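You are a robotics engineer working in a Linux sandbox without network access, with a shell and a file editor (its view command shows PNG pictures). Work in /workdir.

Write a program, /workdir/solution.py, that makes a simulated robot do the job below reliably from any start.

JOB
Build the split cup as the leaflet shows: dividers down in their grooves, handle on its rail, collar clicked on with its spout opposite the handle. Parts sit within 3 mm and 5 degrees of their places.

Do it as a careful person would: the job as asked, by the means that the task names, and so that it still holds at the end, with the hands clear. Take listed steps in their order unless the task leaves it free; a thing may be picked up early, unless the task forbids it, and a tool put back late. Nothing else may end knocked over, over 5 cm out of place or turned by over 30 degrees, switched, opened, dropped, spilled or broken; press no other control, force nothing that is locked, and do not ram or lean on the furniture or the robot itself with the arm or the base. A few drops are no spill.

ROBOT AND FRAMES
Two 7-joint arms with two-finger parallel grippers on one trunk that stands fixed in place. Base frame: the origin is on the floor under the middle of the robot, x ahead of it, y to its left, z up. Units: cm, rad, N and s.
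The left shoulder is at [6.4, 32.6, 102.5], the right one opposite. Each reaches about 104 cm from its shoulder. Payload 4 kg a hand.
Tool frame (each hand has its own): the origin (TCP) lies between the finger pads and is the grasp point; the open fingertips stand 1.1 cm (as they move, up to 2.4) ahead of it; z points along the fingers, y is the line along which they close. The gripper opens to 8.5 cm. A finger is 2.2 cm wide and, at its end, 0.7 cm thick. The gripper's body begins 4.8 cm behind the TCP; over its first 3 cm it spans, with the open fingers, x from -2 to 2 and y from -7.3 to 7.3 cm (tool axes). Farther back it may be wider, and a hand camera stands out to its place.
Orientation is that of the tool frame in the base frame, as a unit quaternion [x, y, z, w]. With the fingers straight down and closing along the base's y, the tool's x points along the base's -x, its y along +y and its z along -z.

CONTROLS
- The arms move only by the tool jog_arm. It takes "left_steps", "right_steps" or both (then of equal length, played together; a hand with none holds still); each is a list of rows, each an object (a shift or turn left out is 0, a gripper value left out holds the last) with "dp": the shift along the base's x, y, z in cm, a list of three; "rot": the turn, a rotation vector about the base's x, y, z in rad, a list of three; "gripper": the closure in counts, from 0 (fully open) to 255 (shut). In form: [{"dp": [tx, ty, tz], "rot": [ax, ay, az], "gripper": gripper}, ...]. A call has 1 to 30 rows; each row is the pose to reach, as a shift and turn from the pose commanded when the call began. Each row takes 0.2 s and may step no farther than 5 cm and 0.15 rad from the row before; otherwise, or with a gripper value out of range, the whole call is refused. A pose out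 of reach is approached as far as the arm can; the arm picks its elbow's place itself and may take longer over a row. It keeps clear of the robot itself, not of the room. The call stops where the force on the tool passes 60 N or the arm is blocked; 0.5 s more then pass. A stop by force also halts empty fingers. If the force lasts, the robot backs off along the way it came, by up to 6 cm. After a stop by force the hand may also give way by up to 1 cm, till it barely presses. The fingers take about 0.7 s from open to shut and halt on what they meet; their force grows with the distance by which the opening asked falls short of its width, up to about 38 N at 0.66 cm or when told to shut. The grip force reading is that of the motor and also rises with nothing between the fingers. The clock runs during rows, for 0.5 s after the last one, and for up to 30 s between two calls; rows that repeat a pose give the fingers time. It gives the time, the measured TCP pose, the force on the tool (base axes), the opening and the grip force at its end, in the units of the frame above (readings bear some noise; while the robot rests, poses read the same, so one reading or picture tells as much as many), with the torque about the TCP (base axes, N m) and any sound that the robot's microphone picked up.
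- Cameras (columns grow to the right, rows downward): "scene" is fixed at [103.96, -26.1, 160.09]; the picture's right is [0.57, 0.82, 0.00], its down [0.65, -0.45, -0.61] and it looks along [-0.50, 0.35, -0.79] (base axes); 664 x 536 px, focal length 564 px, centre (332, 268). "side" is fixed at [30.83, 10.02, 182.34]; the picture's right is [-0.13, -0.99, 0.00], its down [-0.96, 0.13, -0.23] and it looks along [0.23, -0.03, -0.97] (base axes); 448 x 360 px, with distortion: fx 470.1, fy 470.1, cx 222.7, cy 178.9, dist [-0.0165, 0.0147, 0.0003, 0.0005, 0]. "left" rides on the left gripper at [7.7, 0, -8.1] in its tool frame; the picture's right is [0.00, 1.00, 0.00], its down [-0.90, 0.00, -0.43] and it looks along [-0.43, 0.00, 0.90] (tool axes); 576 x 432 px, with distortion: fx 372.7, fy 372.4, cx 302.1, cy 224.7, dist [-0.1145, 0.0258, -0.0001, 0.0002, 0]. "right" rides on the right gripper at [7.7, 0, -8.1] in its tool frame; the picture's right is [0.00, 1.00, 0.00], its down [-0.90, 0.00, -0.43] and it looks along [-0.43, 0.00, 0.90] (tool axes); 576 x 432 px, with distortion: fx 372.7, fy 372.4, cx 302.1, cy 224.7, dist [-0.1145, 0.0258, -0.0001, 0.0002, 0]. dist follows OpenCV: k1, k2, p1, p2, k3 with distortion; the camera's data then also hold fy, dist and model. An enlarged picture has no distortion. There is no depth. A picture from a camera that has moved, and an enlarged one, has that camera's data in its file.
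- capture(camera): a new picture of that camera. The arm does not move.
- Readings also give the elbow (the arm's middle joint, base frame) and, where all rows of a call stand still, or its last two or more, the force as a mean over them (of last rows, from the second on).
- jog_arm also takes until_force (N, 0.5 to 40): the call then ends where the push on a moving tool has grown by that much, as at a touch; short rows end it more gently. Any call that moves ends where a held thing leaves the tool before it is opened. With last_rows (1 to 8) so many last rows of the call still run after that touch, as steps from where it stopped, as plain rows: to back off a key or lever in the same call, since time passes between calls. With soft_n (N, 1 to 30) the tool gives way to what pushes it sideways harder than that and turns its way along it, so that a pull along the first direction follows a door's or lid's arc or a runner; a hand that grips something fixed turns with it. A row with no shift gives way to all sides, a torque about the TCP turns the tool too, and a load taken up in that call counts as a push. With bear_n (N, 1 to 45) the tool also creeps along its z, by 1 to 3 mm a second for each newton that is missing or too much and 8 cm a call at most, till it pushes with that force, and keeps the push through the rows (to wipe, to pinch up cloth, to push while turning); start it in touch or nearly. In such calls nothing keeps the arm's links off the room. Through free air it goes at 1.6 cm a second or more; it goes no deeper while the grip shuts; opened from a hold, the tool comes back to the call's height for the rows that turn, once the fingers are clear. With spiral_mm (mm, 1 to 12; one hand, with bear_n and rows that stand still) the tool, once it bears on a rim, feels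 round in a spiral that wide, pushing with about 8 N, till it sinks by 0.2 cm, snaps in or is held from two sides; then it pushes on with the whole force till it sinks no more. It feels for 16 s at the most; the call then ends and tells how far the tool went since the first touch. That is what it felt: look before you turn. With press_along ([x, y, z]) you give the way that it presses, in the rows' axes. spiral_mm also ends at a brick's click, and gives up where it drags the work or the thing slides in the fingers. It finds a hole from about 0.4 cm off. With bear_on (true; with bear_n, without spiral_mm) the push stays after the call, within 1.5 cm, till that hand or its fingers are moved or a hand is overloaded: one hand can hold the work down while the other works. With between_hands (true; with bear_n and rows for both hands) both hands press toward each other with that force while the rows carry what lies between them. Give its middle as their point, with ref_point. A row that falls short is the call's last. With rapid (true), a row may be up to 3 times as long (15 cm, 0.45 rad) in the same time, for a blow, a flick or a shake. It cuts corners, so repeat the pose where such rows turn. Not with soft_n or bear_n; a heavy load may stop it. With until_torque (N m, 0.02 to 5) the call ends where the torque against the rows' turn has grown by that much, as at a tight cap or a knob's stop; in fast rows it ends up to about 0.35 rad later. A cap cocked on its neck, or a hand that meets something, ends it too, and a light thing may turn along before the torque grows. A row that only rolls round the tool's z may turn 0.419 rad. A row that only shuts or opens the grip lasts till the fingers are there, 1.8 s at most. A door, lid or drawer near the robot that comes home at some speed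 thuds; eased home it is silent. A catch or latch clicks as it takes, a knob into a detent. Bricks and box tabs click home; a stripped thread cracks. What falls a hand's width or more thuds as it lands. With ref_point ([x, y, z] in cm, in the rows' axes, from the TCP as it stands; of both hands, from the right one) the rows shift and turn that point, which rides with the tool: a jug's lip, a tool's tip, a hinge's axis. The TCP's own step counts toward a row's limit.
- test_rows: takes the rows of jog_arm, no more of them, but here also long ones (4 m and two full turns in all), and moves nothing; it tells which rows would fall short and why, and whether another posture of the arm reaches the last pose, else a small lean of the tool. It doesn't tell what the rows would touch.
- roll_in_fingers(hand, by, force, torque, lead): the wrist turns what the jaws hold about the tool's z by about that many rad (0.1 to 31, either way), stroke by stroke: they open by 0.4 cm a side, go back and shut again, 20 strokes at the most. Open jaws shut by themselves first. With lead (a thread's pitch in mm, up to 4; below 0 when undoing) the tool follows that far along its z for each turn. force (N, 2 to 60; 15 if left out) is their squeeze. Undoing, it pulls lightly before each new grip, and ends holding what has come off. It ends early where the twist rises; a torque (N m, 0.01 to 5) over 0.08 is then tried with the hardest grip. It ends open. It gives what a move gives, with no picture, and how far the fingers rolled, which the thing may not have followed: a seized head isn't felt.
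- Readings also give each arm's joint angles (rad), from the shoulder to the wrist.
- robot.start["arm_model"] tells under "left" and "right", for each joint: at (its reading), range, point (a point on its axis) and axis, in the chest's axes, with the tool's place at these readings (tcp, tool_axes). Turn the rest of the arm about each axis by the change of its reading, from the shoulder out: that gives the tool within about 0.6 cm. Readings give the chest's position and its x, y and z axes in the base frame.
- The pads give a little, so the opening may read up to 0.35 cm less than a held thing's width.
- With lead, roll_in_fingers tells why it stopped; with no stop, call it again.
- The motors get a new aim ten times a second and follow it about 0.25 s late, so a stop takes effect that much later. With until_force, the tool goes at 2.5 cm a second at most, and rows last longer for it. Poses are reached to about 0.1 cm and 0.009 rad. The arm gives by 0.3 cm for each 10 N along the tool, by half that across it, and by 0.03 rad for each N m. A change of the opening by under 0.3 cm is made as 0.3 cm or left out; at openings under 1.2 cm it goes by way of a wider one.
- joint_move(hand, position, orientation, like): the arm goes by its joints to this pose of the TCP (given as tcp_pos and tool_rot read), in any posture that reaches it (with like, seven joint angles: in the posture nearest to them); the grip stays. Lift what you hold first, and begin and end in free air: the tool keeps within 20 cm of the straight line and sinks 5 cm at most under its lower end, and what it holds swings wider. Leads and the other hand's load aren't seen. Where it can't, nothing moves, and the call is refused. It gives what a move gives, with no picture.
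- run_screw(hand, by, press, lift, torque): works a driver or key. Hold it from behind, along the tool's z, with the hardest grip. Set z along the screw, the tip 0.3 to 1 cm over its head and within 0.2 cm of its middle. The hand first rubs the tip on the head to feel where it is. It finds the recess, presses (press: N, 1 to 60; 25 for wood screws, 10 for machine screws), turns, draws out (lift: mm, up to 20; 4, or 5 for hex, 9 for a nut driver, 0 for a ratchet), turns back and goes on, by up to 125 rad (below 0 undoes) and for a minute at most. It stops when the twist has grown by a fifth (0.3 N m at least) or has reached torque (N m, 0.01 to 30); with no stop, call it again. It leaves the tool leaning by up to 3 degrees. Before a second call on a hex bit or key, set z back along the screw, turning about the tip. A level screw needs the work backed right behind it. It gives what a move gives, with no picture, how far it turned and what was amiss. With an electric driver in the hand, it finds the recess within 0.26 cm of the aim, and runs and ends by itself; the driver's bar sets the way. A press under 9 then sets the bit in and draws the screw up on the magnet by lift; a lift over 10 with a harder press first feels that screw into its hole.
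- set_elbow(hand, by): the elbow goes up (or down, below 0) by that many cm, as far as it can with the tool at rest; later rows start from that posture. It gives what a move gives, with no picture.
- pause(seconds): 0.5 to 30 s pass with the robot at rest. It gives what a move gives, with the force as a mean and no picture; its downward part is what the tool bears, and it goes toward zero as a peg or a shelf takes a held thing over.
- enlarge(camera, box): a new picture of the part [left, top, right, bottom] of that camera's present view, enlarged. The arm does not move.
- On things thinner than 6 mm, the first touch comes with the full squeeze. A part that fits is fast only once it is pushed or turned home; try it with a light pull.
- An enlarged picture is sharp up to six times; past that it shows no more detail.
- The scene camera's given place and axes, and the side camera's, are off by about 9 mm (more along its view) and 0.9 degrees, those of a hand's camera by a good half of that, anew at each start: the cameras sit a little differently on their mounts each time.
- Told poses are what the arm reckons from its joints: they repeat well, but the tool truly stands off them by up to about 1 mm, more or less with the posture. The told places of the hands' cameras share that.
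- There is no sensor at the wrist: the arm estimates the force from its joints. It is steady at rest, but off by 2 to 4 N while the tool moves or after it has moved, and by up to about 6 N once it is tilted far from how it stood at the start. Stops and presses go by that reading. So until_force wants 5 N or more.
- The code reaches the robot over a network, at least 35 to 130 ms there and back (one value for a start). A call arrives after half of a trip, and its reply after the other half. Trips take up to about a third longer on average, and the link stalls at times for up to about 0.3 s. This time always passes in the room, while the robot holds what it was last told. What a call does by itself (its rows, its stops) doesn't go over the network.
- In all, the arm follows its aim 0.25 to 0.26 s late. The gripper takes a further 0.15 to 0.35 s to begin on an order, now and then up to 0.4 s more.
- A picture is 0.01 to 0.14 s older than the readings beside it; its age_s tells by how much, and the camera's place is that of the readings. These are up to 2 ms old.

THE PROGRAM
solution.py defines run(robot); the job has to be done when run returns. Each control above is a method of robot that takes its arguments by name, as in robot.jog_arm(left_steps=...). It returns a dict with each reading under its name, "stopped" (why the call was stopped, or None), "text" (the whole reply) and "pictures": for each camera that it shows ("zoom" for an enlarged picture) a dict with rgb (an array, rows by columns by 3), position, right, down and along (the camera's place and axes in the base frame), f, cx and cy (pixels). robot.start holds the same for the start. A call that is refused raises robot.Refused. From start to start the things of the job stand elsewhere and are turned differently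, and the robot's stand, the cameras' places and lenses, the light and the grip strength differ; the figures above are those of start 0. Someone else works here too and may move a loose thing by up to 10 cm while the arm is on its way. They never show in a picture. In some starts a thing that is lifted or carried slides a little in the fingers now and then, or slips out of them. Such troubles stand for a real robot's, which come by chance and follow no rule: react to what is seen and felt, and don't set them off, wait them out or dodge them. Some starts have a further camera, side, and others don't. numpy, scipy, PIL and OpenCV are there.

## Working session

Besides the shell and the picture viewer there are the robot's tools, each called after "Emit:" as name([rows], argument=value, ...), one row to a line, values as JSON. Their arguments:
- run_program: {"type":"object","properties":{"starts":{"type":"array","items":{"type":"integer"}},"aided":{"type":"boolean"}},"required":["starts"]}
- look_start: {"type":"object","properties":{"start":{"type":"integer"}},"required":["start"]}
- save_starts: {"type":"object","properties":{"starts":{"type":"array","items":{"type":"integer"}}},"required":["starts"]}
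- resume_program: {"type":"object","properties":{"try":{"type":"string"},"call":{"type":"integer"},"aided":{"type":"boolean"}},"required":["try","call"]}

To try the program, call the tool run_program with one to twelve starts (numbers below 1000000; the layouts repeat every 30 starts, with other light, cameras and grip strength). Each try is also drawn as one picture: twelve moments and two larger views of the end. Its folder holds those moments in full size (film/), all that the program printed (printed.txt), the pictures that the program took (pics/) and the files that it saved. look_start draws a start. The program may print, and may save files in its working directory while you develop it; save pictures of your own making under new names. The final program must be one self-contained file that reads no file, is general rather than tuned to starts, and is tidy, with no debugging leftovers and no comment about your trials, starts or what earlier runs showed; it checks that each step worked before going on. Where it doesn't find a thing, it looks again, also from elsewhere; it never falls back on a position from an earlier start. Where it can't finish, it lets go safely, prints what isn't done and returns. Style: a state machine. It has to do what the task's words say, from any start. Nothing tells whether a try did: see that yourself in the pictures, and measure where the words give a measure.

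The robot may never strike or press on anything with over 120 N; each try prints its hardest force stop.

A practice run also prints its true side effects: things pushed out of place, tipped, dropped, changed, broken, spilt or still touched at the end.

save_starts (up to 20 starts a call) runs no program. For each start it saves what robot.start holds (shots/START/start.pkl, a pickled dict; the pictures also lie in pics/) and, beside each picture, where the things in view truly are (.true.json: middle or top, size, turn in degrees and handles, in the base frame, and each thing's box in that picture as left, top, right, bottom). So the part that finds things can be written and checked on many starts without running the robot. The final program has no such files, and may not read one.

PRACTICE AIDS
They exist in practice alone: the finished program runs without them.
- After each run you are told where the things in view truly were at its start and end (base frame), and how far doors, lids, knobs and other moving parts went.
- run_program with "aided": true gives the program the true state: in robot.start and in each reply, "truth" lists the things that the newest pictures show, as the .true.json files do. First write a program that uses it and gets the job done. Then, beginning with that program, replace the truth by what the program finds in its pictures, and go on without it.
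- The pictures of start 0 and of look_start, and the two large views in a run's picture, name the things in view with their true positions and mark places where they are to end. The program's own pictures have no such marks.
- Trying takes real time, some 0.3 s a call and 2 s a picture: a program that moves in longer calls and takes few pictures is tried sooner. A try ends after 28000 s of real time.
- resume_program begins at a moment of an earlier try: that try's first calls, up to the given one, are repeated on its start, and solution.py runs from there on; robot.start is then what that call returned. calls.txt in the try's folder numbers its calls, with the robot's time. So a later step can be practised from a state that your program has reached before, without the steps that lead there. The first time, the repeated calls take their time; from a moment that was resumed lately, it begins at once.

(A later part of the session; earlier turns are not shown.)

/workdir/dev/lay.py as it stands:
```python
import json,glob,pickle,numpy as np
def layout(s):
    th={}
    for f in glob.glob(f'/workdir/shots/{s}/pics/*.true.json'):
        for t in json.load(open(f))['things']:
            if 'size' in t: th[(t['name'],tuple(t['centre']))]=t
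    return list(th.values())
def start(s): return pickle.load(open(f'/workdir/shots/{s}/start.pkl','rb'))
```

```bash
cd /workdir && sed -n 1,330p src/i_job.py
```

```text
# ---------------------------------------------------------------- the job

SURVEY_POSES = ((45, 0, 114, 0), (56, 14, 112, 0), (50, 30, 114, 15))  # x, y outward, z, heading
CUP_VIEWS = ((30, 25, 34), (70, 5, 28), (115, 15, 25), (170, -25, 22), (220, 0, 23),
             (270, 10, 21), (315, 28, 28))  # heading from the bearing, pitch, distance
PART_VIEWS = ((28, 27), (60, 2), (125, 10), (-35, 15))  # heading from the part's face, pitch
RAIL_HEADING = rad(-115)
BACK_OFF, ABOVE, HOVER = 4.0, 3.0, 0.5
TOUCH = 7.0
PROBES = ((0, 0), (0, 0.13), (0, -0.13), (0.11, 0), (-0.11, 0), (0, 0.25), (0, -0.25))
HELD_GUESSES = ((0, 0, ()), (0, 0, (0.4,)), (0.6, 0, (0.4,)), (1.2, 0, (0.4,)), (0, 0, (1.5, 0.8, 0.4)),
                (0.5, 15, (1.5, 0.8, 0.4)), (0.5, -15, (1.5, 0.8, 0.4)))  # sunk by, swung by, spans
PRESS_STEP, PRESS_DEPTH = 0.2, 3.0
HELD_SPREAD = (0.6, 0.05, 0.6, 0.015, 0.2, 0.015)
SLID = (0.5, 0.5, 0.08, 1e-4, 1e-4, 1e-4)
NUDGED = (0.15, 0.15, 0.08, 1e-4, 1e-4, 0.02)
LOOSE = (0.2, 0.2, 0.2, 0.02, 0.02, 0.02)
FIXED = (0.01, 0.01, 0.01, 1e-4, 1e-4, 1e-4)
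MOST_SETBACKS = 8


@dataclass
class Plan:
    """Which arm takes a thing by which grasp, and to which pose."""

    arm: Arm
    grasp: Grasp
    goal: np.ndarray
    cost: float
    twin: np.ndarray = None  # how the thing is turned in its seat; None if it is only set down


class Job:
    """The state machine: each state is a method that returns the next one."""

    def __init__(self, robot):
        self.link = Link(robot)
        self.bench = Bench(self.link)
        self.cup = self.bench.cup
        self.overview = []
        self.calibrated = []
        self.thing = self.plan = self.taken_from = None
        self.views = []
        self.surveys = 0

    def run(self):
        state, setbacks = self.unfold, 0
        while state:
            note("STATE", state.__name__, self.thing and self.thing.name, "t", self.link.readings["t"])
            try:
                state = state()
            except (Setback, ValueError, IndexError) as setback:
                note("" if isinstance(setback, Setback) else "CRASH " + _tb.format_exc())
                setbacks += 1
                print(f"setback in {state.__name__}: {setback}")
                state = self.recover if setbacks < MOST_SETBACKS else self.give_up

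    # ---- getting to know the bench

    def unfold(self):
        for arm in self.bench.arms:
            arm.unfold()
        return self.survey

    def survey(self):
        """Takes wide pictures from high up and finds the leaflet, the cup and the parts."""
        bench, views = self.bench, []
        aside = np.array([2, -3, 1]) * (self.surveys % 3)
        self.surveys += 1
        for arm in [arm for arm in bench.arms if not arm.load]:
            bench.make_way(arm)
            arm.grip(OPEN)
            for *place, heading in SURVEY_POSES:
                place = (place + aside) * (1, arm.side, 1)
                bench.travel(arm, tool_down(place, rad(heading) * arm.side, rad(13)))
                views.append(bench.view(arm))
        bench.leaflet = bench.leaflet or find_leaflet(
            [(a, b) for a, b in itertools.pairwise(views) if a.mount is b.mount])
        if bench.leaflet is None:
            raise Setback("the leaflet was not found")
        bench.set_cup(self.find_cup(views))
        bench.table = self.cup.frame[2, 3]
        self.overview = views if len(views) > len(SURVEY_POSES) else []
        if self.overview:
            self.map_bench()
        return self.measure_cup

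    def find_cup(self, views):
        """Roughly where the cup stands, told by its rim or by the collar that covers it."""
        bench, collar = self.bench, self.bench.collar
        if self.thing is collar and not any(arm.load for arm in bench.arms):
            score, frame = search(collar.shape, collar.tint, [shift(z=bench.table) @ collar.seat], views, bench.grid)[0]
            collar.seated = score > 0.58
            note("collar on cup", score, desc(frame), off(collar, frame))
            if collar.seated:
                return frame @ inverse(collar.seat)
        tables = np.array([bench.table] if self.calibrated else TABLE_HEIGHTS)
        grid = Grid((35, -50), (self.leaflet_foot(tables.mean()), 50), 0.2)
        score, rim = find_rim(views, grid, tables + CUP_HEIGHT)
        note("rim", score, rim)
        if score < 0.2:
            raise Setback("the cup was not found")
        turn = 0 if self.cup.frame is None else heading_of(self.cup.frame[:3, 0])
        return pose(rim - UP * CUP_HEIGHT, (0, 0, turn))

    def leaflet_foot(self, z):
        normal, offset = self.bench.leaflet
        return -(offset + normal[2] * z) / normal[0]

    def map_bench(self):
        """Finds the table's edge, the boards and, roughly, the loose parts in the overview."""
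        bench, views = self.bench, self.overview
        foot = self.leaflet_foot(bench.table)
        bench.edge = find_table_edge(views, Grid((foot - 35, -25), (foot - 12, 35), 0.4), bench.table)
        grid = bench.grid = Grid((bench.edge, -60), (foot, 60), 0.5)
        masks = [tint_mask(view, "wood").astype(np.float32) for view in views]
        wood = grid.blend(views, masks, bench.table + BOARD_THICKNESS, doubt=0.1) > 0.35
        bench.wood = fill_boards(wood)
        for tint in dict.fromkeys(part.tint for part in bench.parts):
            loose = [part for part in bench.parts if part.tint == tint and not part.seated]
            allowed, frames = np.hypot(grid.x - self.cup.frame[0, 3], grid.y - self.cup.frame[1, 3]) > 5, []
            for part in loose:
                rests = [part.resting(way, bench.table + 0.6) for way in part.lies]
                score, frame = search(part.shape, tint, rests, views, grid, allowed)[0]
                x, y, _ = apply(frame, part.middle)
                allowed = allowed & (np.hypot(grid.x - x, grid.y - y) > 5)
                frames += [frame] * (score > 0.42)
                note("coarse", part.name, round(score, 2), desc(frame), off(part, frame))
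            for part, frame in itertools.zip_longest(loose, sorted(frames, key=lambda f: f[0, 3])):
                part.frame = frame
        note("table", bench.table, "edge", bench.edge, "foot", foot)

    def measure_cup(self):
        """Measures the cup from close by and, the first time for a hand, how its camera sits."""
        bench, cup = self.bench, self.cup
        arm = min((arm for arm in bench.arms if not arm.load),
                  key=lambda a: (cup.seated and a in self.calibrated, np.linalg.norm(cup.centre - a.shoulder)))
        mount = None if arm in self.calibrated else arm.mount
        bench.make_way(arm)
        views, frame = [], cup.frame
        rim = [Edges(bench.collar.shape, (RING,), bench.collar.seat) if bench.collar.seated
               else Edges(cup.shape, (RIM,))]
        for heading, pitch, distance in CUP_VIEWS if mount else CUP_VIEWS[:3]:
            heading = arm.bearing(cup.centre) + arm.side * rad(heading)
            views.append(bench.look(arm, cup, heading, rad(pitch), distance))
            bench.block(views, [])
            if mount:
                centre_on_rim(views[-1], frame)
            frame, _ = fit(rim, views, frame, UNTURNED, (0.6, 0.4, 0.2), mount=mount)
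            agreement = fit(rim, views[-1:], frame, SLID, (0.2, 0.1))[1]
            note("view", round(agreement, 2), desc(frame), mdesc(arm.mount.error))
            if agreement < 0.5:
                if mount:
                    mount.error = np.eye(4)
                raise Setback("the cup is not where it was")
            bench.set_cup(frame)
        bench.block(views, [(cup.shape, frame)])
        turned = best_turn(bench.cup_model(RIBS, RAIL), frame, views)
        turned, _ = best_fit([bench.fit_cup(views, turned @ spin(z=turn), (RIM, RIBS), UPRIGHT, (0.15,))
                              for turn in (0, 0.05, -0.05)])
        frame, agreement = bench.fit_cup(views, turned, (RIM, RIBS), UPRIGHT, (0.15, 0.1), mount=mount)
        note("mount", arm.name, mdesc(arm.mount.error), round(agreement, 2), desc(frame), off(cup, frame))
        bench.table = frame[2, 3]
        self.calibrated += [arm] * bool(mount)
        if cup.seated and not any(part.seated for part in bench.parts):
            cup.seated = apart(frame, cup.seat)[0] < 3
        if self.overview:
            if self.thing in bench.parts:
                self.settle(self.thing, views)
            self.map_bench()
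            self.overview = []
        return self.choose

    def settle(self, part, views):
        """Tells from the pictures whether the part sits in its place."""
        clicked = part is self.bench.collar and self.link.snapped
        part.seated = self.bench.shows_seated(views, part) or clicked
        self.bench.set_cup(self.cup.frame)

    # ---- deciding what comes next

    def choose(self):
        bench = self.bench
        if any(arm.load for arm in bench.arms):
            return self.set_down if self.plan.twin is None else self.align
        if not self.cup.seated:
            self.thing = self.cup
            return self.plan_cup
        if len(self.calibrated) < 2:
            return self.measure_cup
        self.thing = next((part for part in bench.parts if not part.seated), bench.collar)
        if not self.thing.seated:
            return self.locate
        return self.finish if self.link.snapped else self.press

    def plan_cup(self):
        """Picks a bare spot that both arms reach well, with the rail toward the robot."""
        bench = self.bench
        spots, room = bench.level_spots(6.5, but=(self.cup,))
        if len(spots) == 0:
            raise Setback("there is no free spot for the cup")
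        reach = np.max([np.linalg.norm(spots - arm.shoulder, axis=1) for arm in bench.arms], 0)
        self.cup.seat = pose(spots[np.argmin(reach + 2 * np.maximum(0, 12 - room))], (0, 0, RAIL_HEADING))
        self.plan = self.best_plan(self.cup, self.calibrated, [(self.cup.seat, None)], rise=1.5)
        if self.plan is None:
            raise Setback("the cup is out of reach")
        self.views = []
        return self.pick

    def locate(self):
        """Measures the part from close by and plans how to take it."""
        bench, part = self.bench, self.thing
        if part.frame is None:
            raise Setback(f"the {part.name} was not found")
        arm = min(bench.arms, key=lambda a: np.linalg.norm(part.centre - a.shoulder))
        bench.make_way(arm)
        bearing, self.views = arm.bearing(part.centre), []
        face = wrap(2 * (heading_of(part.frame[:3, 1]) - bearing)) / 2
        for turn, pitch in PART_VIEWS:
            heading = bearing + np.clip(face, -0.4, 0.4) + arm.side * rad(turn)
            self.views = self.views[-1:] + [bench.look(arm, part, heading, rad(pitch), 26, margin=3)]
            if len(self.views) == 2 and self.measure_loose(part):
                break
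        else:
            raise Setback(f"the {part.name} is not where it was")
        seats = [(self.cup.frame @ shift(z=part.drop) @ part.seat @ twin, twin) for twin in part.twins]
        self.plan = (self.best_plan(part, bench.arms, seats, part.entry + ABOVE)
                     or self.plan_restaging(part, seats))
        return self.pick

    def measure_loose(self, part):
        """Fits the part to the latest close views. Returns whether they show it."""
        bench, views, centre = self.bench, self.views, part.centre
        rests = [part.resting(way, bench.table + z) for way in part.lies for z in (0, 0.45, 0.9)]
        guesses = []
        for _, frame in search(part.shape, part.tint, rests, views, Grid(centre - 3, centre + 3, 0.2)):
            if len(guesses) < 10 and all(part.turn_between(frame, g) > rad(30) for g in guesses):
                guesses.append(frame)
        if part is bench.collar:
            ring, _ = fit([Edges(part.shape, (RING,))], views, guesses[0], TILTED, (1.0, 0.7, 0.4, 0.2))
            guesses = [best_turn([Edges(part.shape, (SPOUT,))], ring, views, blur=2.5)]
        fits = []
        for guess in guesses:
            fits.append(fit(part.model, views, guess, FREE, (0.6, 0.4, 0.2, 0.1)))
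            if fits[-1][1] > 0.8:
                break
        frame, agreement = best_fit(fits)
        note("loose", part.name, [round(f[1], 2) for f in fits], desc(frame), off(part, frame))
        if agreement > 0.6:
            part.frame = max((frame @ twin for twin in part.twins), key=lambda twin: twin[2, 2])
        return agreement > 0.6

    def effort(self, arm, thing, frames, opening):
        """How awkward these tool poses are; infinite if one is out of reach or not clear."""
        strain = max(arm.strain(frame) for frame in frames)
        if strain > 1:
            return math.inf
        room = self.bench.clearance(arm, frames, opening, but=(thing,))
        return 4 * strain ** 2 + max(0, 0.6 - room) if room > 0.05 else math.inf

    def lift_height(self, thing, frame):
        """How far the thing has to rise to come free of a slot or the cup."""
        if thing is self.cup:
            return 1.5
        local = apply(inverse(self.cup.frame) @ frame, thing.outline)
        on_cup = np.hypot(local[:, 0], local[:, 1]).min() < RAIL_X
        return max(2.9, on_cup * (CUP_HEIGHT + 1 - local[:, 2].min()))

    def best_plan(self, thing, arms, goals, rise, source=None):
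        """The easiest way to take the thing from the source to one of the (pose, twin) goals."""
        source = thing.frame if source is None else source
        lift, plans = shift(z=self.lift_height(thing, source)), []
        for arm, grasp in itertools.product(arms, thing.grasps):
            take = source @ grasp.frame
            ends = [(goal, twin, [goal @ grasp.held, shift(z=rise) @ goal @ grasp.held])
                    for goal, twin in goals]
            ends = [end for end in ends if end[2][0][2, 2] < -0.3 and max(map(arm.strain, end[2])) <= 1]
            if take[2, 2] > -0.3 or not ends:
                continue
            cost = grasp.cost + self.effort(
                arm, thing, [take, take @ shift(z=-BACK_OFF), lift @ take], grasp.opening)
            if cost < min([plan.cost for plan in plans], default=math.inf):
                plans += [Plan(arm, grasp, goal, cost + self.effort(arm, thing, poses, grasp.width), twin)
                          for goal, twin, poses in ends]
        plan = min(plans, key=lambda plan: plan.cost, default=None)
        return plan if plan and plan.cost < math.inf else None

    def plan_restaging(self, part, seats):
        """A plan to stand the part on a free spot from which it can be taken to its seat."""
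        bench = self.bench
        if part in bench.dividers:
            raise Setback(f"the {part.name} cannot be taken as it lies")
        spots, room = bench.level_spots(np.ptp(part.box[:, 0]) / 2 + 2, but=(part,), on_wood=True)
        reach = np.max([np.linalg.norm(spots - arm.shoulder, axis=1) for arm in bench.arms], 0)
        worth = reach + 0.5 * np.linalg.norm(spots - part.centre, axis=1) + 3 * np.maximum(0, 11 - room)
        for x, y, z in spots[np.argsort(worth)][:60:12]:
            goals = [shift(x, y) @ part.resting(spin(z=rad(turn)), z) for turn in range(0, 360, 30)]
            goals = [(goal, None) for goal in goals
                     if self.best_plan(part, bench.arms, seats, part.entry + ABOVE, goal)]
            frames = [part.frame @ twin for twin in part.twins]
            plans = [(self.best_plan(part, bench.arms, goals, ABOVE, frame), frame) for frame in frames]
            plans = [(plan, frame) for plan, frame in plans if plan]
            if plans:
                plan, part.frame = min(plans, key=lambda entry: entry[0].cost)
                return plan
        raise Setback(f"the {part.name} cannot be taken as it lies")

    # ---- moving a thing

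    def pick(self):
        bench, thing, arm, grasp = self.bench, self.thing, self.plan.arm, self.plan.grasp
        note("plan", arm.name, round(self.plan.cost, 2), "grasp", mdesc(grasp.frame), "goal", desc(self.plan.goal))
        bench.make_way(arm)
        arm.grip(grasp.opening)
        bench.travel(arm, thing.frame @ grasp.frame @ shift(z=-BACK_OFF))
        view = bench.view(arm, surround(apply(thing.frame, thing.outline), 1.0))
        model = bench.cup_model(RIM, RIBS) if thing is self.cup else thing.model
        for earlier in self.views:
            earlier.looseness = 3.0
        frame, _ = fit(model, self.views + [view], thing.frame, NUDGED if thing is self.cup else LOOSE, (0.4, 0.2, 0.1))
        agreement = fit(model, [view], frame, FIXED, (0.15,))[1]
        note("before grasp", round(agreement, 2), mdesc(inverse(thing.frame) @ frame), off(thing, frame))
        if agreement < 0.4:
            raise Setback(f"the {thing.name} has been moved")
        thing.frame, take = frame, frame @ grasp.frame
        arm.move(take @ shift(z=-BACK_OFF))
        if arm.feel(take, TOUCH):
            raise Setback(f"the fingers met something on their way to the {thing.name}")
        arm.grip(SHUT)
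        note("gripped", arm.gap, arm.reading("gripper_force"), arm.reading("wrist_force"))
```

```bash
cd /workdir && sed -n 331,800p src/i_job.py; cat dev/tail.py dev/build.sh
```

```text
        if not 0.5 * grasp.width < arm.gap < grasp.width + 0.6:
            arm.grip(grasp.opening)
            raise Setback(f"the fingers did not close on the {thing.name}")
        arm.load, arm.in_hand, arm.hold_gap = thing, inverse(grasp.held), arm.gap
        self.taken_from = frame
        arm.move(shift(z=self.lift_height(thing, frame)) @ arm.aim, pace=0.7)
        note("lifted", arm.gap, arm.reading("wrist_force"))
        return self.set_down if self.plan.twin is None else self.align

    def set_down(self):
        bench, thing, arm = self.bench, self.thing, self.plan.arm
        target = self.plan.goal @ inverse(arm.in_hand)
        bench.make_way(arm)
        bench.travel(arm, shift(z=1.5 if thing is self.cup else ABOVE) @ target)
        met = arm.feel(shift(z=-0.4) @ target, TOUCH - 1, pace=0.25)
        note("set down", met, mdesc(inverse(self.plan.goal) @ thing.frame), arm.gap)
        self.release(arm, self.plan.grasp.opening)
        thing.frame = self.plan.goal
        if thing is self.cup:
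            self.cup.seated = True
        return self.choose

    def release(self, arm, opening):
        arm.load = None
        arm.grip(opening)
        arm.move(arm.within_reach(arm.aim @ shift(z=-BACK_OFF)), pace=1.5)

    def sight_cup(self, arm, part):
        """Measures the cup anew with both cameras; returns their pictures of it and the part."""
        bench, cup = self.bench, self.cup
        points = np.vstack([apply(cup.frame, cup.shape.points[cup.shape.groups == OUTER_RIM]),
                            apply(part.frame, part.outline)])
        views = [bench.view(a, surround(points, 0.8)) for a in (arm, bench.other(arm))]
        views[1].looseness = 3.0
        before, groups = cup.frame, (RIM, RIBS, RAIL)
        slid, _ = fit(bench.cup_model(RIM), views, before, SLID, (0.9, 0.5))
        guess, _ = best_fit([bench.fit_cup(views, guess, groups, NUDGED, (0.25, 0.15)) for guess in (before, slid)])
        frame, agreement = bench.fit_cup(views, guess, groups, NUDGED, (0.15, 0.1), register=True)
        note("cup", round(agreement, 2), mdesc(inverse(before) @ frame), off(cup, frame))
        if agreement < 0.3:
            bench.set_cup(before)
            raise Setback("the cup has been moved")
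        return views

    def over_seat(self, height):
        """The pose of the part in work this far above its seat."""
        return self.cup.frame @ shift(z=height) @ self.thing.seat @ self.plan.twin

    def align(self):
        """Holds the part just over its seat while the other hand's camera watches from the side."""
        bench, part, arm = self.bench, self.thing, self.plan.arm
        bench.make_way(arm)
        bench.travel(arm, self.over_seat(part.entry + ABOVE) @ inverse(arm.in_hand))
        self.watch(bench.other(arm), part)
        self.measure_held(arm, part)
        aside = pose(self.cup.frame[:3, 0] * part.standoff)
        arm.move(aside @ self.over_seat(part.entry + ABOVE) @ inverse(arm.in_hand))
        if arm.feel(aside @ self.over_seat(part.entry + HOVER) @ inverse(arm.in_hand), TOUCH):
            raise Setback(f"the {part.name} met something above its seat")
        for _ in range(4):
            self.measure_held(arm, part)
            hover = self.over_seat(part.entry + HOVER)
            distance, angle = apart(hover, part.frame)
            arm.move(hover @ inverse(arm.in_hand), pace=0.5)
            if distance < 0.2 and angle < 0.03:
                return self.insert
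        raise Setback(f"the {part.name} does not come to rest over its seat")

    def measure_held(self, arm, part):
        """Measures the cup, and the part in the fingers, where it may have slid."""
        views, pivot, fits = self.sight_cup(arm, part), inverse(arm.in_hand), []
        for sunk, swung, spans in HELD_GUESSES:
            guess = shift(z=-sunk) @ arm.frame @ spin(y=rad(swung)) @ arm.in_hand
            fits.append(fit(part.model, views, guess, HELD_SPREAD, spans + (0.2, 0.1), pivot))
            if len(fits) > 2 and best_fit(fits)[1] > 0.8:
                break
        frame, agreement = best_fit(fits)
        note("held", round(agreement, 2), "moved", mdesc(inverse(part.frame) @ frame), "to seat", mdesc(inverse(self.over_seat(0)) @ frame), off(part, frame), [round(f[1], 2) for f in fits])
        if agreement < 0.55:
            raise Setback(f"the {part.name} is not seen in the fingers")
        part.frame, arm.in_hand = frame, inverse(arm.frame) @ frame

    def watch(self, arm, part):
        bench, cup = self.bench, self.cup
        entry = cup.frame @ shift(z=part.entry) @ part.seat
        points = apply(entry, part.outline[part.outline[:, 2] < 3])
        across = min((heading_of(k * cup.frame[:3, 1]) for k in (1, -1)), key=abs)
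        heading = (across + arm.bearing(cup.centre)) / 2
        arm.grip(OPEN)
        bench.face(arm, points, heading, rad(32), 27, but=(cup, *bench.parts))

    def insert(self):
        """Feels the part into its place, trying a little to the side where it lands on an edge."""
        part, arm = self.thing, self.plan.arm

        def tool_at(height, aside):
            return pose(self.cup.frame[:3, :2] @ aside) @ self.over_seat(height) @ inverse(arm.in_hand)

        def short_of(height, aside, force, pace):
            met = arm.feel(tool_at(height, aside), force, pace)
            note("lower", round(height, 2), aside, met, mdesc(inverse(self.over_seat(0)) @ part.frame), arm.reading("wrist_force"), arm.reading("wrist_torque"))
            return part.frame[2, 3] - self.over_seat(height)[2, 3]

        self.link.snapped = False
        for probe in PROBES:
            arm.move(tool_at(part.entry + HOVER, probe), pace=0.5)
            if short_of(max(part.entry - 1.3, part.drop - 0.1), probe, TOUCH, 0.15) < 0.4:
                break
        else:
            raise Setback(f"the {part.name} did not enter")
        if not part.drop and all(short_of(-0.3, probe, force, 0.4) > slack for force, slack in ((10, 0.5), (15, 1.6))):
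            raise Setback(f"the {part.name} did not go down")
        self.release(arm, self.plan.grasp.width + 1.0)
        part.seated = part is self.bench.collar
        return self.check

    def check(self):
        """Makes sure that the part sits in its place, and takes the watching arm away."""
        part, arm = self.thing, self.plan.arm
        self.settle(part, self.sight_cup(arm, part))
        if not part.seated:
            raise Setback(f"the {part.name} is not seen in its place")
        self.bench.make_way(arm)
        return self.choose

    def plan_press(self):
        """A pose in the collar's frame for each hand, at opposite points of its wall."""
        bench, collar, plans = self.bench, self.bench.collar, []
        for angle in (45, 60, 90, 120, 135, 225, 240, 270, 300, 315):
            leftward, choices = collar.frame[1, :3] @ toward(rad(angle)), []
            if leftward < 0:
                continue
            for arm, side in zip(bench.arms, (0, 180)):
                choices.append(min(
                    ((touch, cost + self.effort(
                        arm, collar, [shift(z=z) @ collar.frame @ touch for z in (0, ABOVE)], SHUT))
                     for touch, cost in collar_presses(rad(angle + side))), key=lambda choice: choice[1]))
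            touches, costs = zip(*choices)
            plans.append((touches, sum(costs) + 10 * (1 - leftward)))
        touches, cost = min(plans, key=lambda plan: plan[1])
        note("press plan", [round(p[1], 1) for p in plans], [mdesc(t) for t in touches])
        if cost == math.inf:
            raise Setback("the collar cannot be reached to press it home")
        return touches

    def press(self):
        """Presses the collar with both hands, at opposite sides, until it clicks."""
        bench, collar = self.bench, self.bench.collar
        touches = self.plan_press()
        bench.withdraw()
        for arm, touch in zip(bench.arms, touches):
            arm.grip(SHUT)
            bench.travel(arm, shift(z=ABOVE) @ collar.frame @ touch)
        self.sight_cup(self.plan.arm, collar)
        for arm, touch in zip(bench.arms, touches):
            arm.move(shift(z=HOVER) @ collar.frame @ touch, pace=1.0)
        for _ in range(round(PRESS_DEPTH / PRESS_STEP)):
            stopped = bench.lift_both(-PRESS_STEP)
            note("   press", [(mdesc(inverse(collar.frame @ t) @ a.frame), a.gap, a.reading("wrist_force")) for a, t in zip(bench.arms, touches)])
            if stopped or self.link.snapped:
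                break
        for _ in range(3):
            bench.lift_both(min(4, (collar.frame @ touches[0])[2, 3] + ABOVE - bench.arms[0].aim[2, 3]))
        if not self.link.snapped:
            raise Setback("the collar did not click")
        return self.check

    # ---- ends

    def let_go(self):
        """Lowers what a hand holds until it rests, and opens."""
        for arm in self.bench.arms:
            if arm.load:
                arm.feel(shift(z=self.bench.table - arm.aim[2, 3]) @ arm.aim, TOUCH, pace=0.25)
                self.release(arm, self.plan.grasp.opening)

    def recover(self):
        """Takes the hands out of the work, to look at everything again."""
        if self.thing is self.cup:
            self.let_go()
        self.bench.withdraw()
        return self.survey

    def finish(self):
        self.bench.withdraw()
        print("the split cup is built")

    def put_back(self):
        if any(arm.load for arm in self.bench.arms):
            self.plan.goal = self.taken_from
            self.set_down()

    def give_up(self):
        """Puts down what is in hand, takes the arms away and tells what is left to do."""
        for step in (self.bench.withdraw, self.put_back, self.let_go, self.bench.withdraw):
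            with contextlib.suppress(Setback):
                step()
        undone = [f"{part.name} not in place" for part in self.bench.parts if not part.seated]
        undone += ["collar not clicked on"] * (not self.link.snapped)
        print("not done:", ", ".join(undone) or "the arms are not parked")


def run(robot):
    Job(robot).run()


# ======================= development only =======================
import pickle as _pickle, time as _time, traceback as _tb
np.set_printoptions(suppress=True, precision=2, linewidth=170)
def desc(T): return f"{T[:3,3].round(2)} yaw {math.degrees(heading_of(T[:3,0])):.1f} tilt {math.degrees(angle_between(T[:3,2],UP)):.1f}"
def mdesc(T): return f"t {T[:3,3].round(2)} r {np.degrees(rotvec(T)).round(2)}"
class _Rec:
    def __init__(s, robot):
        s.r = robot; s.Refused = robot.Refused; s.start = robot.start; s.log = []; s.n = 0; s.truth = {}; s.pics = 0
        s.see(robot.start)
    def see(s, r):
        for t in r.get('truth') or []:
            s.truth.setdefault(t['name'], [])
        for n in {t['name'] for t in r.get('truth') or []}: s.truth[n] = [t for t in r['truth'] if t['name'] == n]
    def __getattr__(s, name):
        def f(**kw):
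            s.n += 1
            try: r = getattr(s.r, name)(**kw)
            except s.r.Refused as e:
                s.log.append((name, kw, str(e))); raise
            s.see(r)
            s.log.append((name, kw, {**r, 'pictures': {k: {a: b for a, b in v.items() if a != 'rgb'} for k, v in r.get('pictures', {}).items()}}))
            odd = [l for l in r['text'].split('\n') if not l.startswith(('left_', 'right_', 'chest', 't:', 'taken')) and 'joints allow' not in l and 'times; it has' not in l and 'every row is in' not in l and 'changed by as much as was asked' not in l]
            if odd: note('   !', name, [o[:150] for o in odd])
            return r
        return f
_REC = None
_LINES = []
_ECHO = False
_print = print
def print(*a):
    if not _ECHO: _LINES.append('>> ' + ' '.join(map(str, a)))
    _print(*a)
def note(*a):
    _LINES.append(' '.join(map(str, (f'[{_REC.n}]' if _REC else '', *a))).replace('np.float64', ''))
    if _ECHO: print(_LINES[-1])
def off(thing, frame):
    name = {'cup': 'white split cup', 'teal divider': 'wide teal divider', 'pink divider': 'narrow pink divider', 'handle': 'purple cup handle', 'collar': 'grey spout collar'}[thing.name]
    T = _REC.truth.get(name) if _REC else None
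    if not T: return ''
    c = apply(frame, thing.middle); t = min(T, key=lambda t: np.linalg.norm(c - t['centre']))
    dy = (math.degrees(heading_of(frame[:3, 0])) - t.get('yaw', 0) + (0 if thing.name == 'collar' else 180)) % 360 - 180
    if 'div' in thing.name: dy = (dy + 90) % 180 - 90
    return f"<off {(c - t['centre']).round(2)} {dy:.1f} true tilt {t.get('tilt')}>"
_run = run
def run(robot):
    global _REC, _ECHO
    _ECHO = type(robot).__name__ == 'Replay'
    _REC = _Rec(robot); t = _time.process_time()
    try: _run(_REC)
    finally:
        print('cpu', round(_time.process_time() - t))
        if not _ECHO:
            _pickle.dump((robot.start, _REC.log), open('rec.pkl', 'wb')); open('notes.txt', 'w').write('\n'.join(_LINES) + '\n')
#!/bin/bash
# dev/build.sh [extra files]: development build with recorder
cd /workdir; cat src/[a-z]_*.py "$@" dev/tail.py > solution.py; python3 -m py_compile solution.py && rm -rf __pycache__
```

```bash
cd /workdir && ls runs/026_start15 runs/026_start15/film; sed -n 232,262p runs/026_start15/calls.txt | cut -c1-170; grep -n "coarse\|table" runs/026_start15/notes.txt | head -20; cat dev/mont.py dev/fake.py dev/ed.py
```

```text
runs/026_start15:
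calls.txt
film
film.png
notes.txt
pics
printed.txt
rec.pkl
solution.py

runs/026_start15/film:
00_0s.png
01_38s.png
02_75s.png
03_112s.png
04_145s.png
05_205s.png
06_257s.png
07_361s.png
08_451s.png
09_621s.png
10_731s.png
11_820s.png
232 319.3 s enlarge
233 320.1 s jog_arm
234 322.3 s jog_arm
235 324.1 s jog_arm
236 325.9 s jog_arm
237 326.2 s test_rows
238 328.2 s jog_arm
239 330.8 s jog_arm
240 331.1 s test_rows
241 332.1 s jog_arm
242 335.5 s jog_arm
243 336.3 s jog_arm
244 338.3 s jog_arm
245 338.5 s test_rows
246 342.5 s jog_arm
247 342.6 s enlarge
248 342.7 s test_rows
249 345.1 s jog_arm
250 345.2 s enlarge
251 345.3 s test_rows
252 347.7 s jog_arm
253 347.8 s enlarge
254 347.9 s test_rows
255 348.1 s test_rows
256 350.3 s jog_arm
257 352.2 s jog_arm
258 352.4 s test_rows
259 356.3 s jog_arm
260 356.4 s enlarge
261 356.5 s test_rows
262 358.9 s jog_arm
4:[28] coarse teal divider 0.64 [57.15 35.5  76.6 ] yaw -100.0 tilt 0.0 <off [ 0.25  0.6  -0.3 ] -6.0 true tilt 0>
5:[28] coarse teal divider 0.6 [66.65 46.5  76.6 ] yaw -100.0 tilt 0.0 <off [ 0.45  0.6  -0.3 ] -6.0 true tilt 0>
6:[28] coarse pink divider 0.65 [65.65 34.5  76.6 ] yaw -100.0 tilt 0.0 <off [ 0.25  0.2  -0.3 ] -6.0 true tilt 0>
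7:[28] coarse pink divider 0.57 [58.15 47.5  76.6 ] yaw -90.0 tilt 0.0 <off [ 0.35  1.   -0.3 ] 4.0 true tilt 0>
8:[28] coarse handle 0.6 [52.62  5.23 76.6 ] yaw -50.0 tilt 0.0 <off [-0.15 -0.1  -0.3 ] 3.0 true tilt 0>
9:[28] coarse collar 0.55 [ 60.27 -15.24  76.56] yaw 130.0 tilt 0.0 <off [ 0.35 -0.6  -0.32] 4.0 true tilt 0>
10:[28] table 76.0 edge 49.148998238885795 foot 72.1489982388858
20:[52] coarse teal divider 0.65 [57.16 35.   76.61] yaw -90.0 tilt 0.0 <off [ 0.26  0.1  -0.29] 4.0 true tilt 0>
21:[52] coarse teal divider 0.58 [66.66 46.   76.61] yaw -100.0 tilt 0.0 <off [ 0.46  0.1  -0.29] -6.0 true tilt 0>
22:[52] coarse pink divider 0.7 [65.66 34.5  76.61] yaw -90.0 tilt 0.0 <off [ 0.26  0.2  -0.29] 4.0 true tilt 0>
23:[52] coarse pink divider 0.57 [58.16 47.   76.61] yaw -90.0 tilt 0.0 <off [ 0.36  0.5  -0.29] 4.0 true tilt 0>
24:[52] coarse handle 0.6 [52.62  5.23 76.61] yaw -50.0 tilt 0.0 <off [-0.14 -0.1  -0.29] 3.0 true tilt 0>
25:[52] coarse collar 0.56 [ 60.28 -15.24  76.57] yaw 130.0 tilt 0.0 <off [ 0.36 -0.6  -0.31] 4.0 true tilt 0>
26:[52] table 76.01115189102453 edge 49.1553206049974 foot 72.1553206049974
120:[267] coarse pink divider 0.7 [64.24 25.22 76.73] yaw 10.0 tilt 90.0 <off [-0.24 -0.2   0.63] 3.0 true tilt 90>
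121:[267] coarse handle 0.59 [54.69  2.77 76.62] yaw 130.0 tilt 0.0 <off [-0.14 -0.1  -0.28] -177.0 true tilt 0>
122:[267] coarse collar 0.57 [ 60.28 -14.74  76.58] yaw 130.0 tilt 0.0 <off [ 0.36 -0.1  -0.3 ] 4.0 true tilt 0>
123:[267] table 76.0193023728678 edge 49.15994137559906 foot 72.15994137559906
130:[279] coarse pink divider 0.7 [64.22 25.22 76.7 ] yaw 10.0 tilt 90.0 <off [-0.26 -0.2   0.6 ] 3.0 true tilt 90>
131:[279] coarse handle 0.59 [54.67  2.77 76.59] yaw 130.0 tilt 0.0 <off [-0.16 -0.1  -0.31] -177.0 true tilt 0>
import sys
from PIL import Image, ImageDraw
def mont(files,out,cols=2,scale=1.0,label=True):
    ims=[Image.open(f).convert('RGB') for f in files]
    w=int(max(i.width for i in ims)*scale); h=int(max(i.height for i in ims)*scale)
    rows=(len(ims)+cols-1)//cols
    W=Image.new('RGB',(cols*w,rows*h))
    for k,i in enumerate(ims):
        i=i.resize((int(i.width*scale),int(i.height*scale)),Image.LANCZOS)
        if label: ImageDraw.Draw(i).text((3,3),'/'.join(files[k].split('/')[-3:]),fill=(255,255,0))
        W.paste(i,((k%cols)*w,(k//cols)*h))
    W.save(out)
if __name__=='__main__':
    mont(sys.argv[4:],sys.argv[1],int(sys.argv[2]),float(sys.argv[3]))
"""Kinematic stand-in: perfect moves, survey pictures from a recorded run; stops at the first close-up."""
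import sys,pickle,glob,json,numpy as np,time
sys.path.insert(0,'/workdir/dev')
from replay import load
from lay import start,layout
from PIL import Image
from scipy.spatial.transform import Rotation as Rot
class Refused(Exception): pass
class Stop(BaseException): pass
class Replay:
    Refused=Refused
    def __init__(s,run):
        s.start=start(int(run.split('start')[1])%30); s.r={k:v for k,v in s.start.items() if k not in('pictures','arm_model')}; s.r['text']=''
        s.pics=sorted(glob.glob(f'/workdir/runs/{run}/pics/*zoom.png'))[:6]
    def joint_move(s,hand,position,orientation,like):
        s.r={**s.r,hand+'_tcp_pos':position,hand+'_tool_rot':orientation,hand+'_joint angles':like,hand+'_elbow':[10,33*(1 if hand=='left' else -1),144]}; return s.r
    def test_rows(s,**k): return {'text':'every row is in reach'}
    def set_elbow(s,**k): return s.r
    def jog_arm(s,**k):
        for h in('left','right'):
            if h+'_steps' in k:
                row=k[h+'_steps'][-1]
                s.r={**s.r,h+'_tcp_pos':np.add(s.r[h+'_tcp_pos'],row.get('dp',0)),h+'_tool_rot':(Rot.from_rotvec(row.get('rot',[0,0,0]))*Rot.from_quat(s.r[h+'_tool_rot'])).as_quat()}
        return s.r
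    def enlarge(s,camera,box):
        if not s.pics: raise Stop
        f=s.pics.pop(0); p=json.load(open(f[:-3]+'json')); p['rgb']=np.array(Image.open(f).convert('RGB')); return {'text':'','pictures':{'zoom':p}}
if __name__=='__main__':
    G=load()
    try: G['run'](Replay(sys.argv[1]))
    except Stop: print('stop')
def sub(p,old,new,cnt=1):
    p='/workdir/src/'+p if '/' not in p else p
    s=open(p).read(); assert s.count(old)>=1,(p,old); open(p,'w').write(s.replace(old,new) if cnt==0 else s.replace(old,new,cnt))
def between(p,a,b,new):
    p='/workdir/src/'+p if '/' not in p else p
    s=open(p).read(); i=s.index(a); j=s.index(b,i) if b else len(s); open(p,'w').write(s[:i]+new+s[j:])
```

```bash
cd /workdir && ls runs/026_start15/pics | sed -n 50,75p | tr '\n' ' '; python3 dev/mont.py /tmp/m.png 2 0.9 runs/026_start15/film/07_361s.png runs/026_start15/pics/247_*.png runs/026_start15/pics/250_*.png runs/026_start15/pics/253_*.png 2>&1 | tail -1
```

```text
108_zoom.png 117_zoom.json 117_zoom.png 120_zoom.json 120_zoom.png 125_zoom.json 125_zoom.png 141_zoom.json 141_zoom.png 142_zoom.json 142_zoom.png 146_zoom.json 146_zoom.png 147_zoom.json 147_zoom.png 155_zoom.json 155_zoom.png 156_zoom.json 156_zoom.png 163_zoom.json 163_zoom.png 169_zoom.json 169_zoom.png 173_zoom.json 173_zoom.png 188_zoom.json FileNotFoundError: [Errno 2] No such file or directory: 'runs/026_start15/pics/247_*.png'
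```

```bash
cd /workdir && ls runs/026_start15/pics | grep png | sed -n 38,56p | tr '\n' ' '; python3 dev/mont.py /tmp/m.png 2 1.0 runs/026_start15/film/07_361s.png $(ls runs/026_start15/pics/*png | sed -n '44p;45p;46p')
```

```text
188_zoom.png 189_zoom.png 192_zoom.png 193_zoom.png 205_zoom.png 206_zoom.png 214_zoom.png 218_zoom.png 223_zoom.png 236_zoom.png 237_zoom.png 241_zoom.png 242_zoom.png 249_zoom.png 250_zoom.png 258_zoom.png 261_zoom.png 265_zoom.png 282_zoom.png 
```

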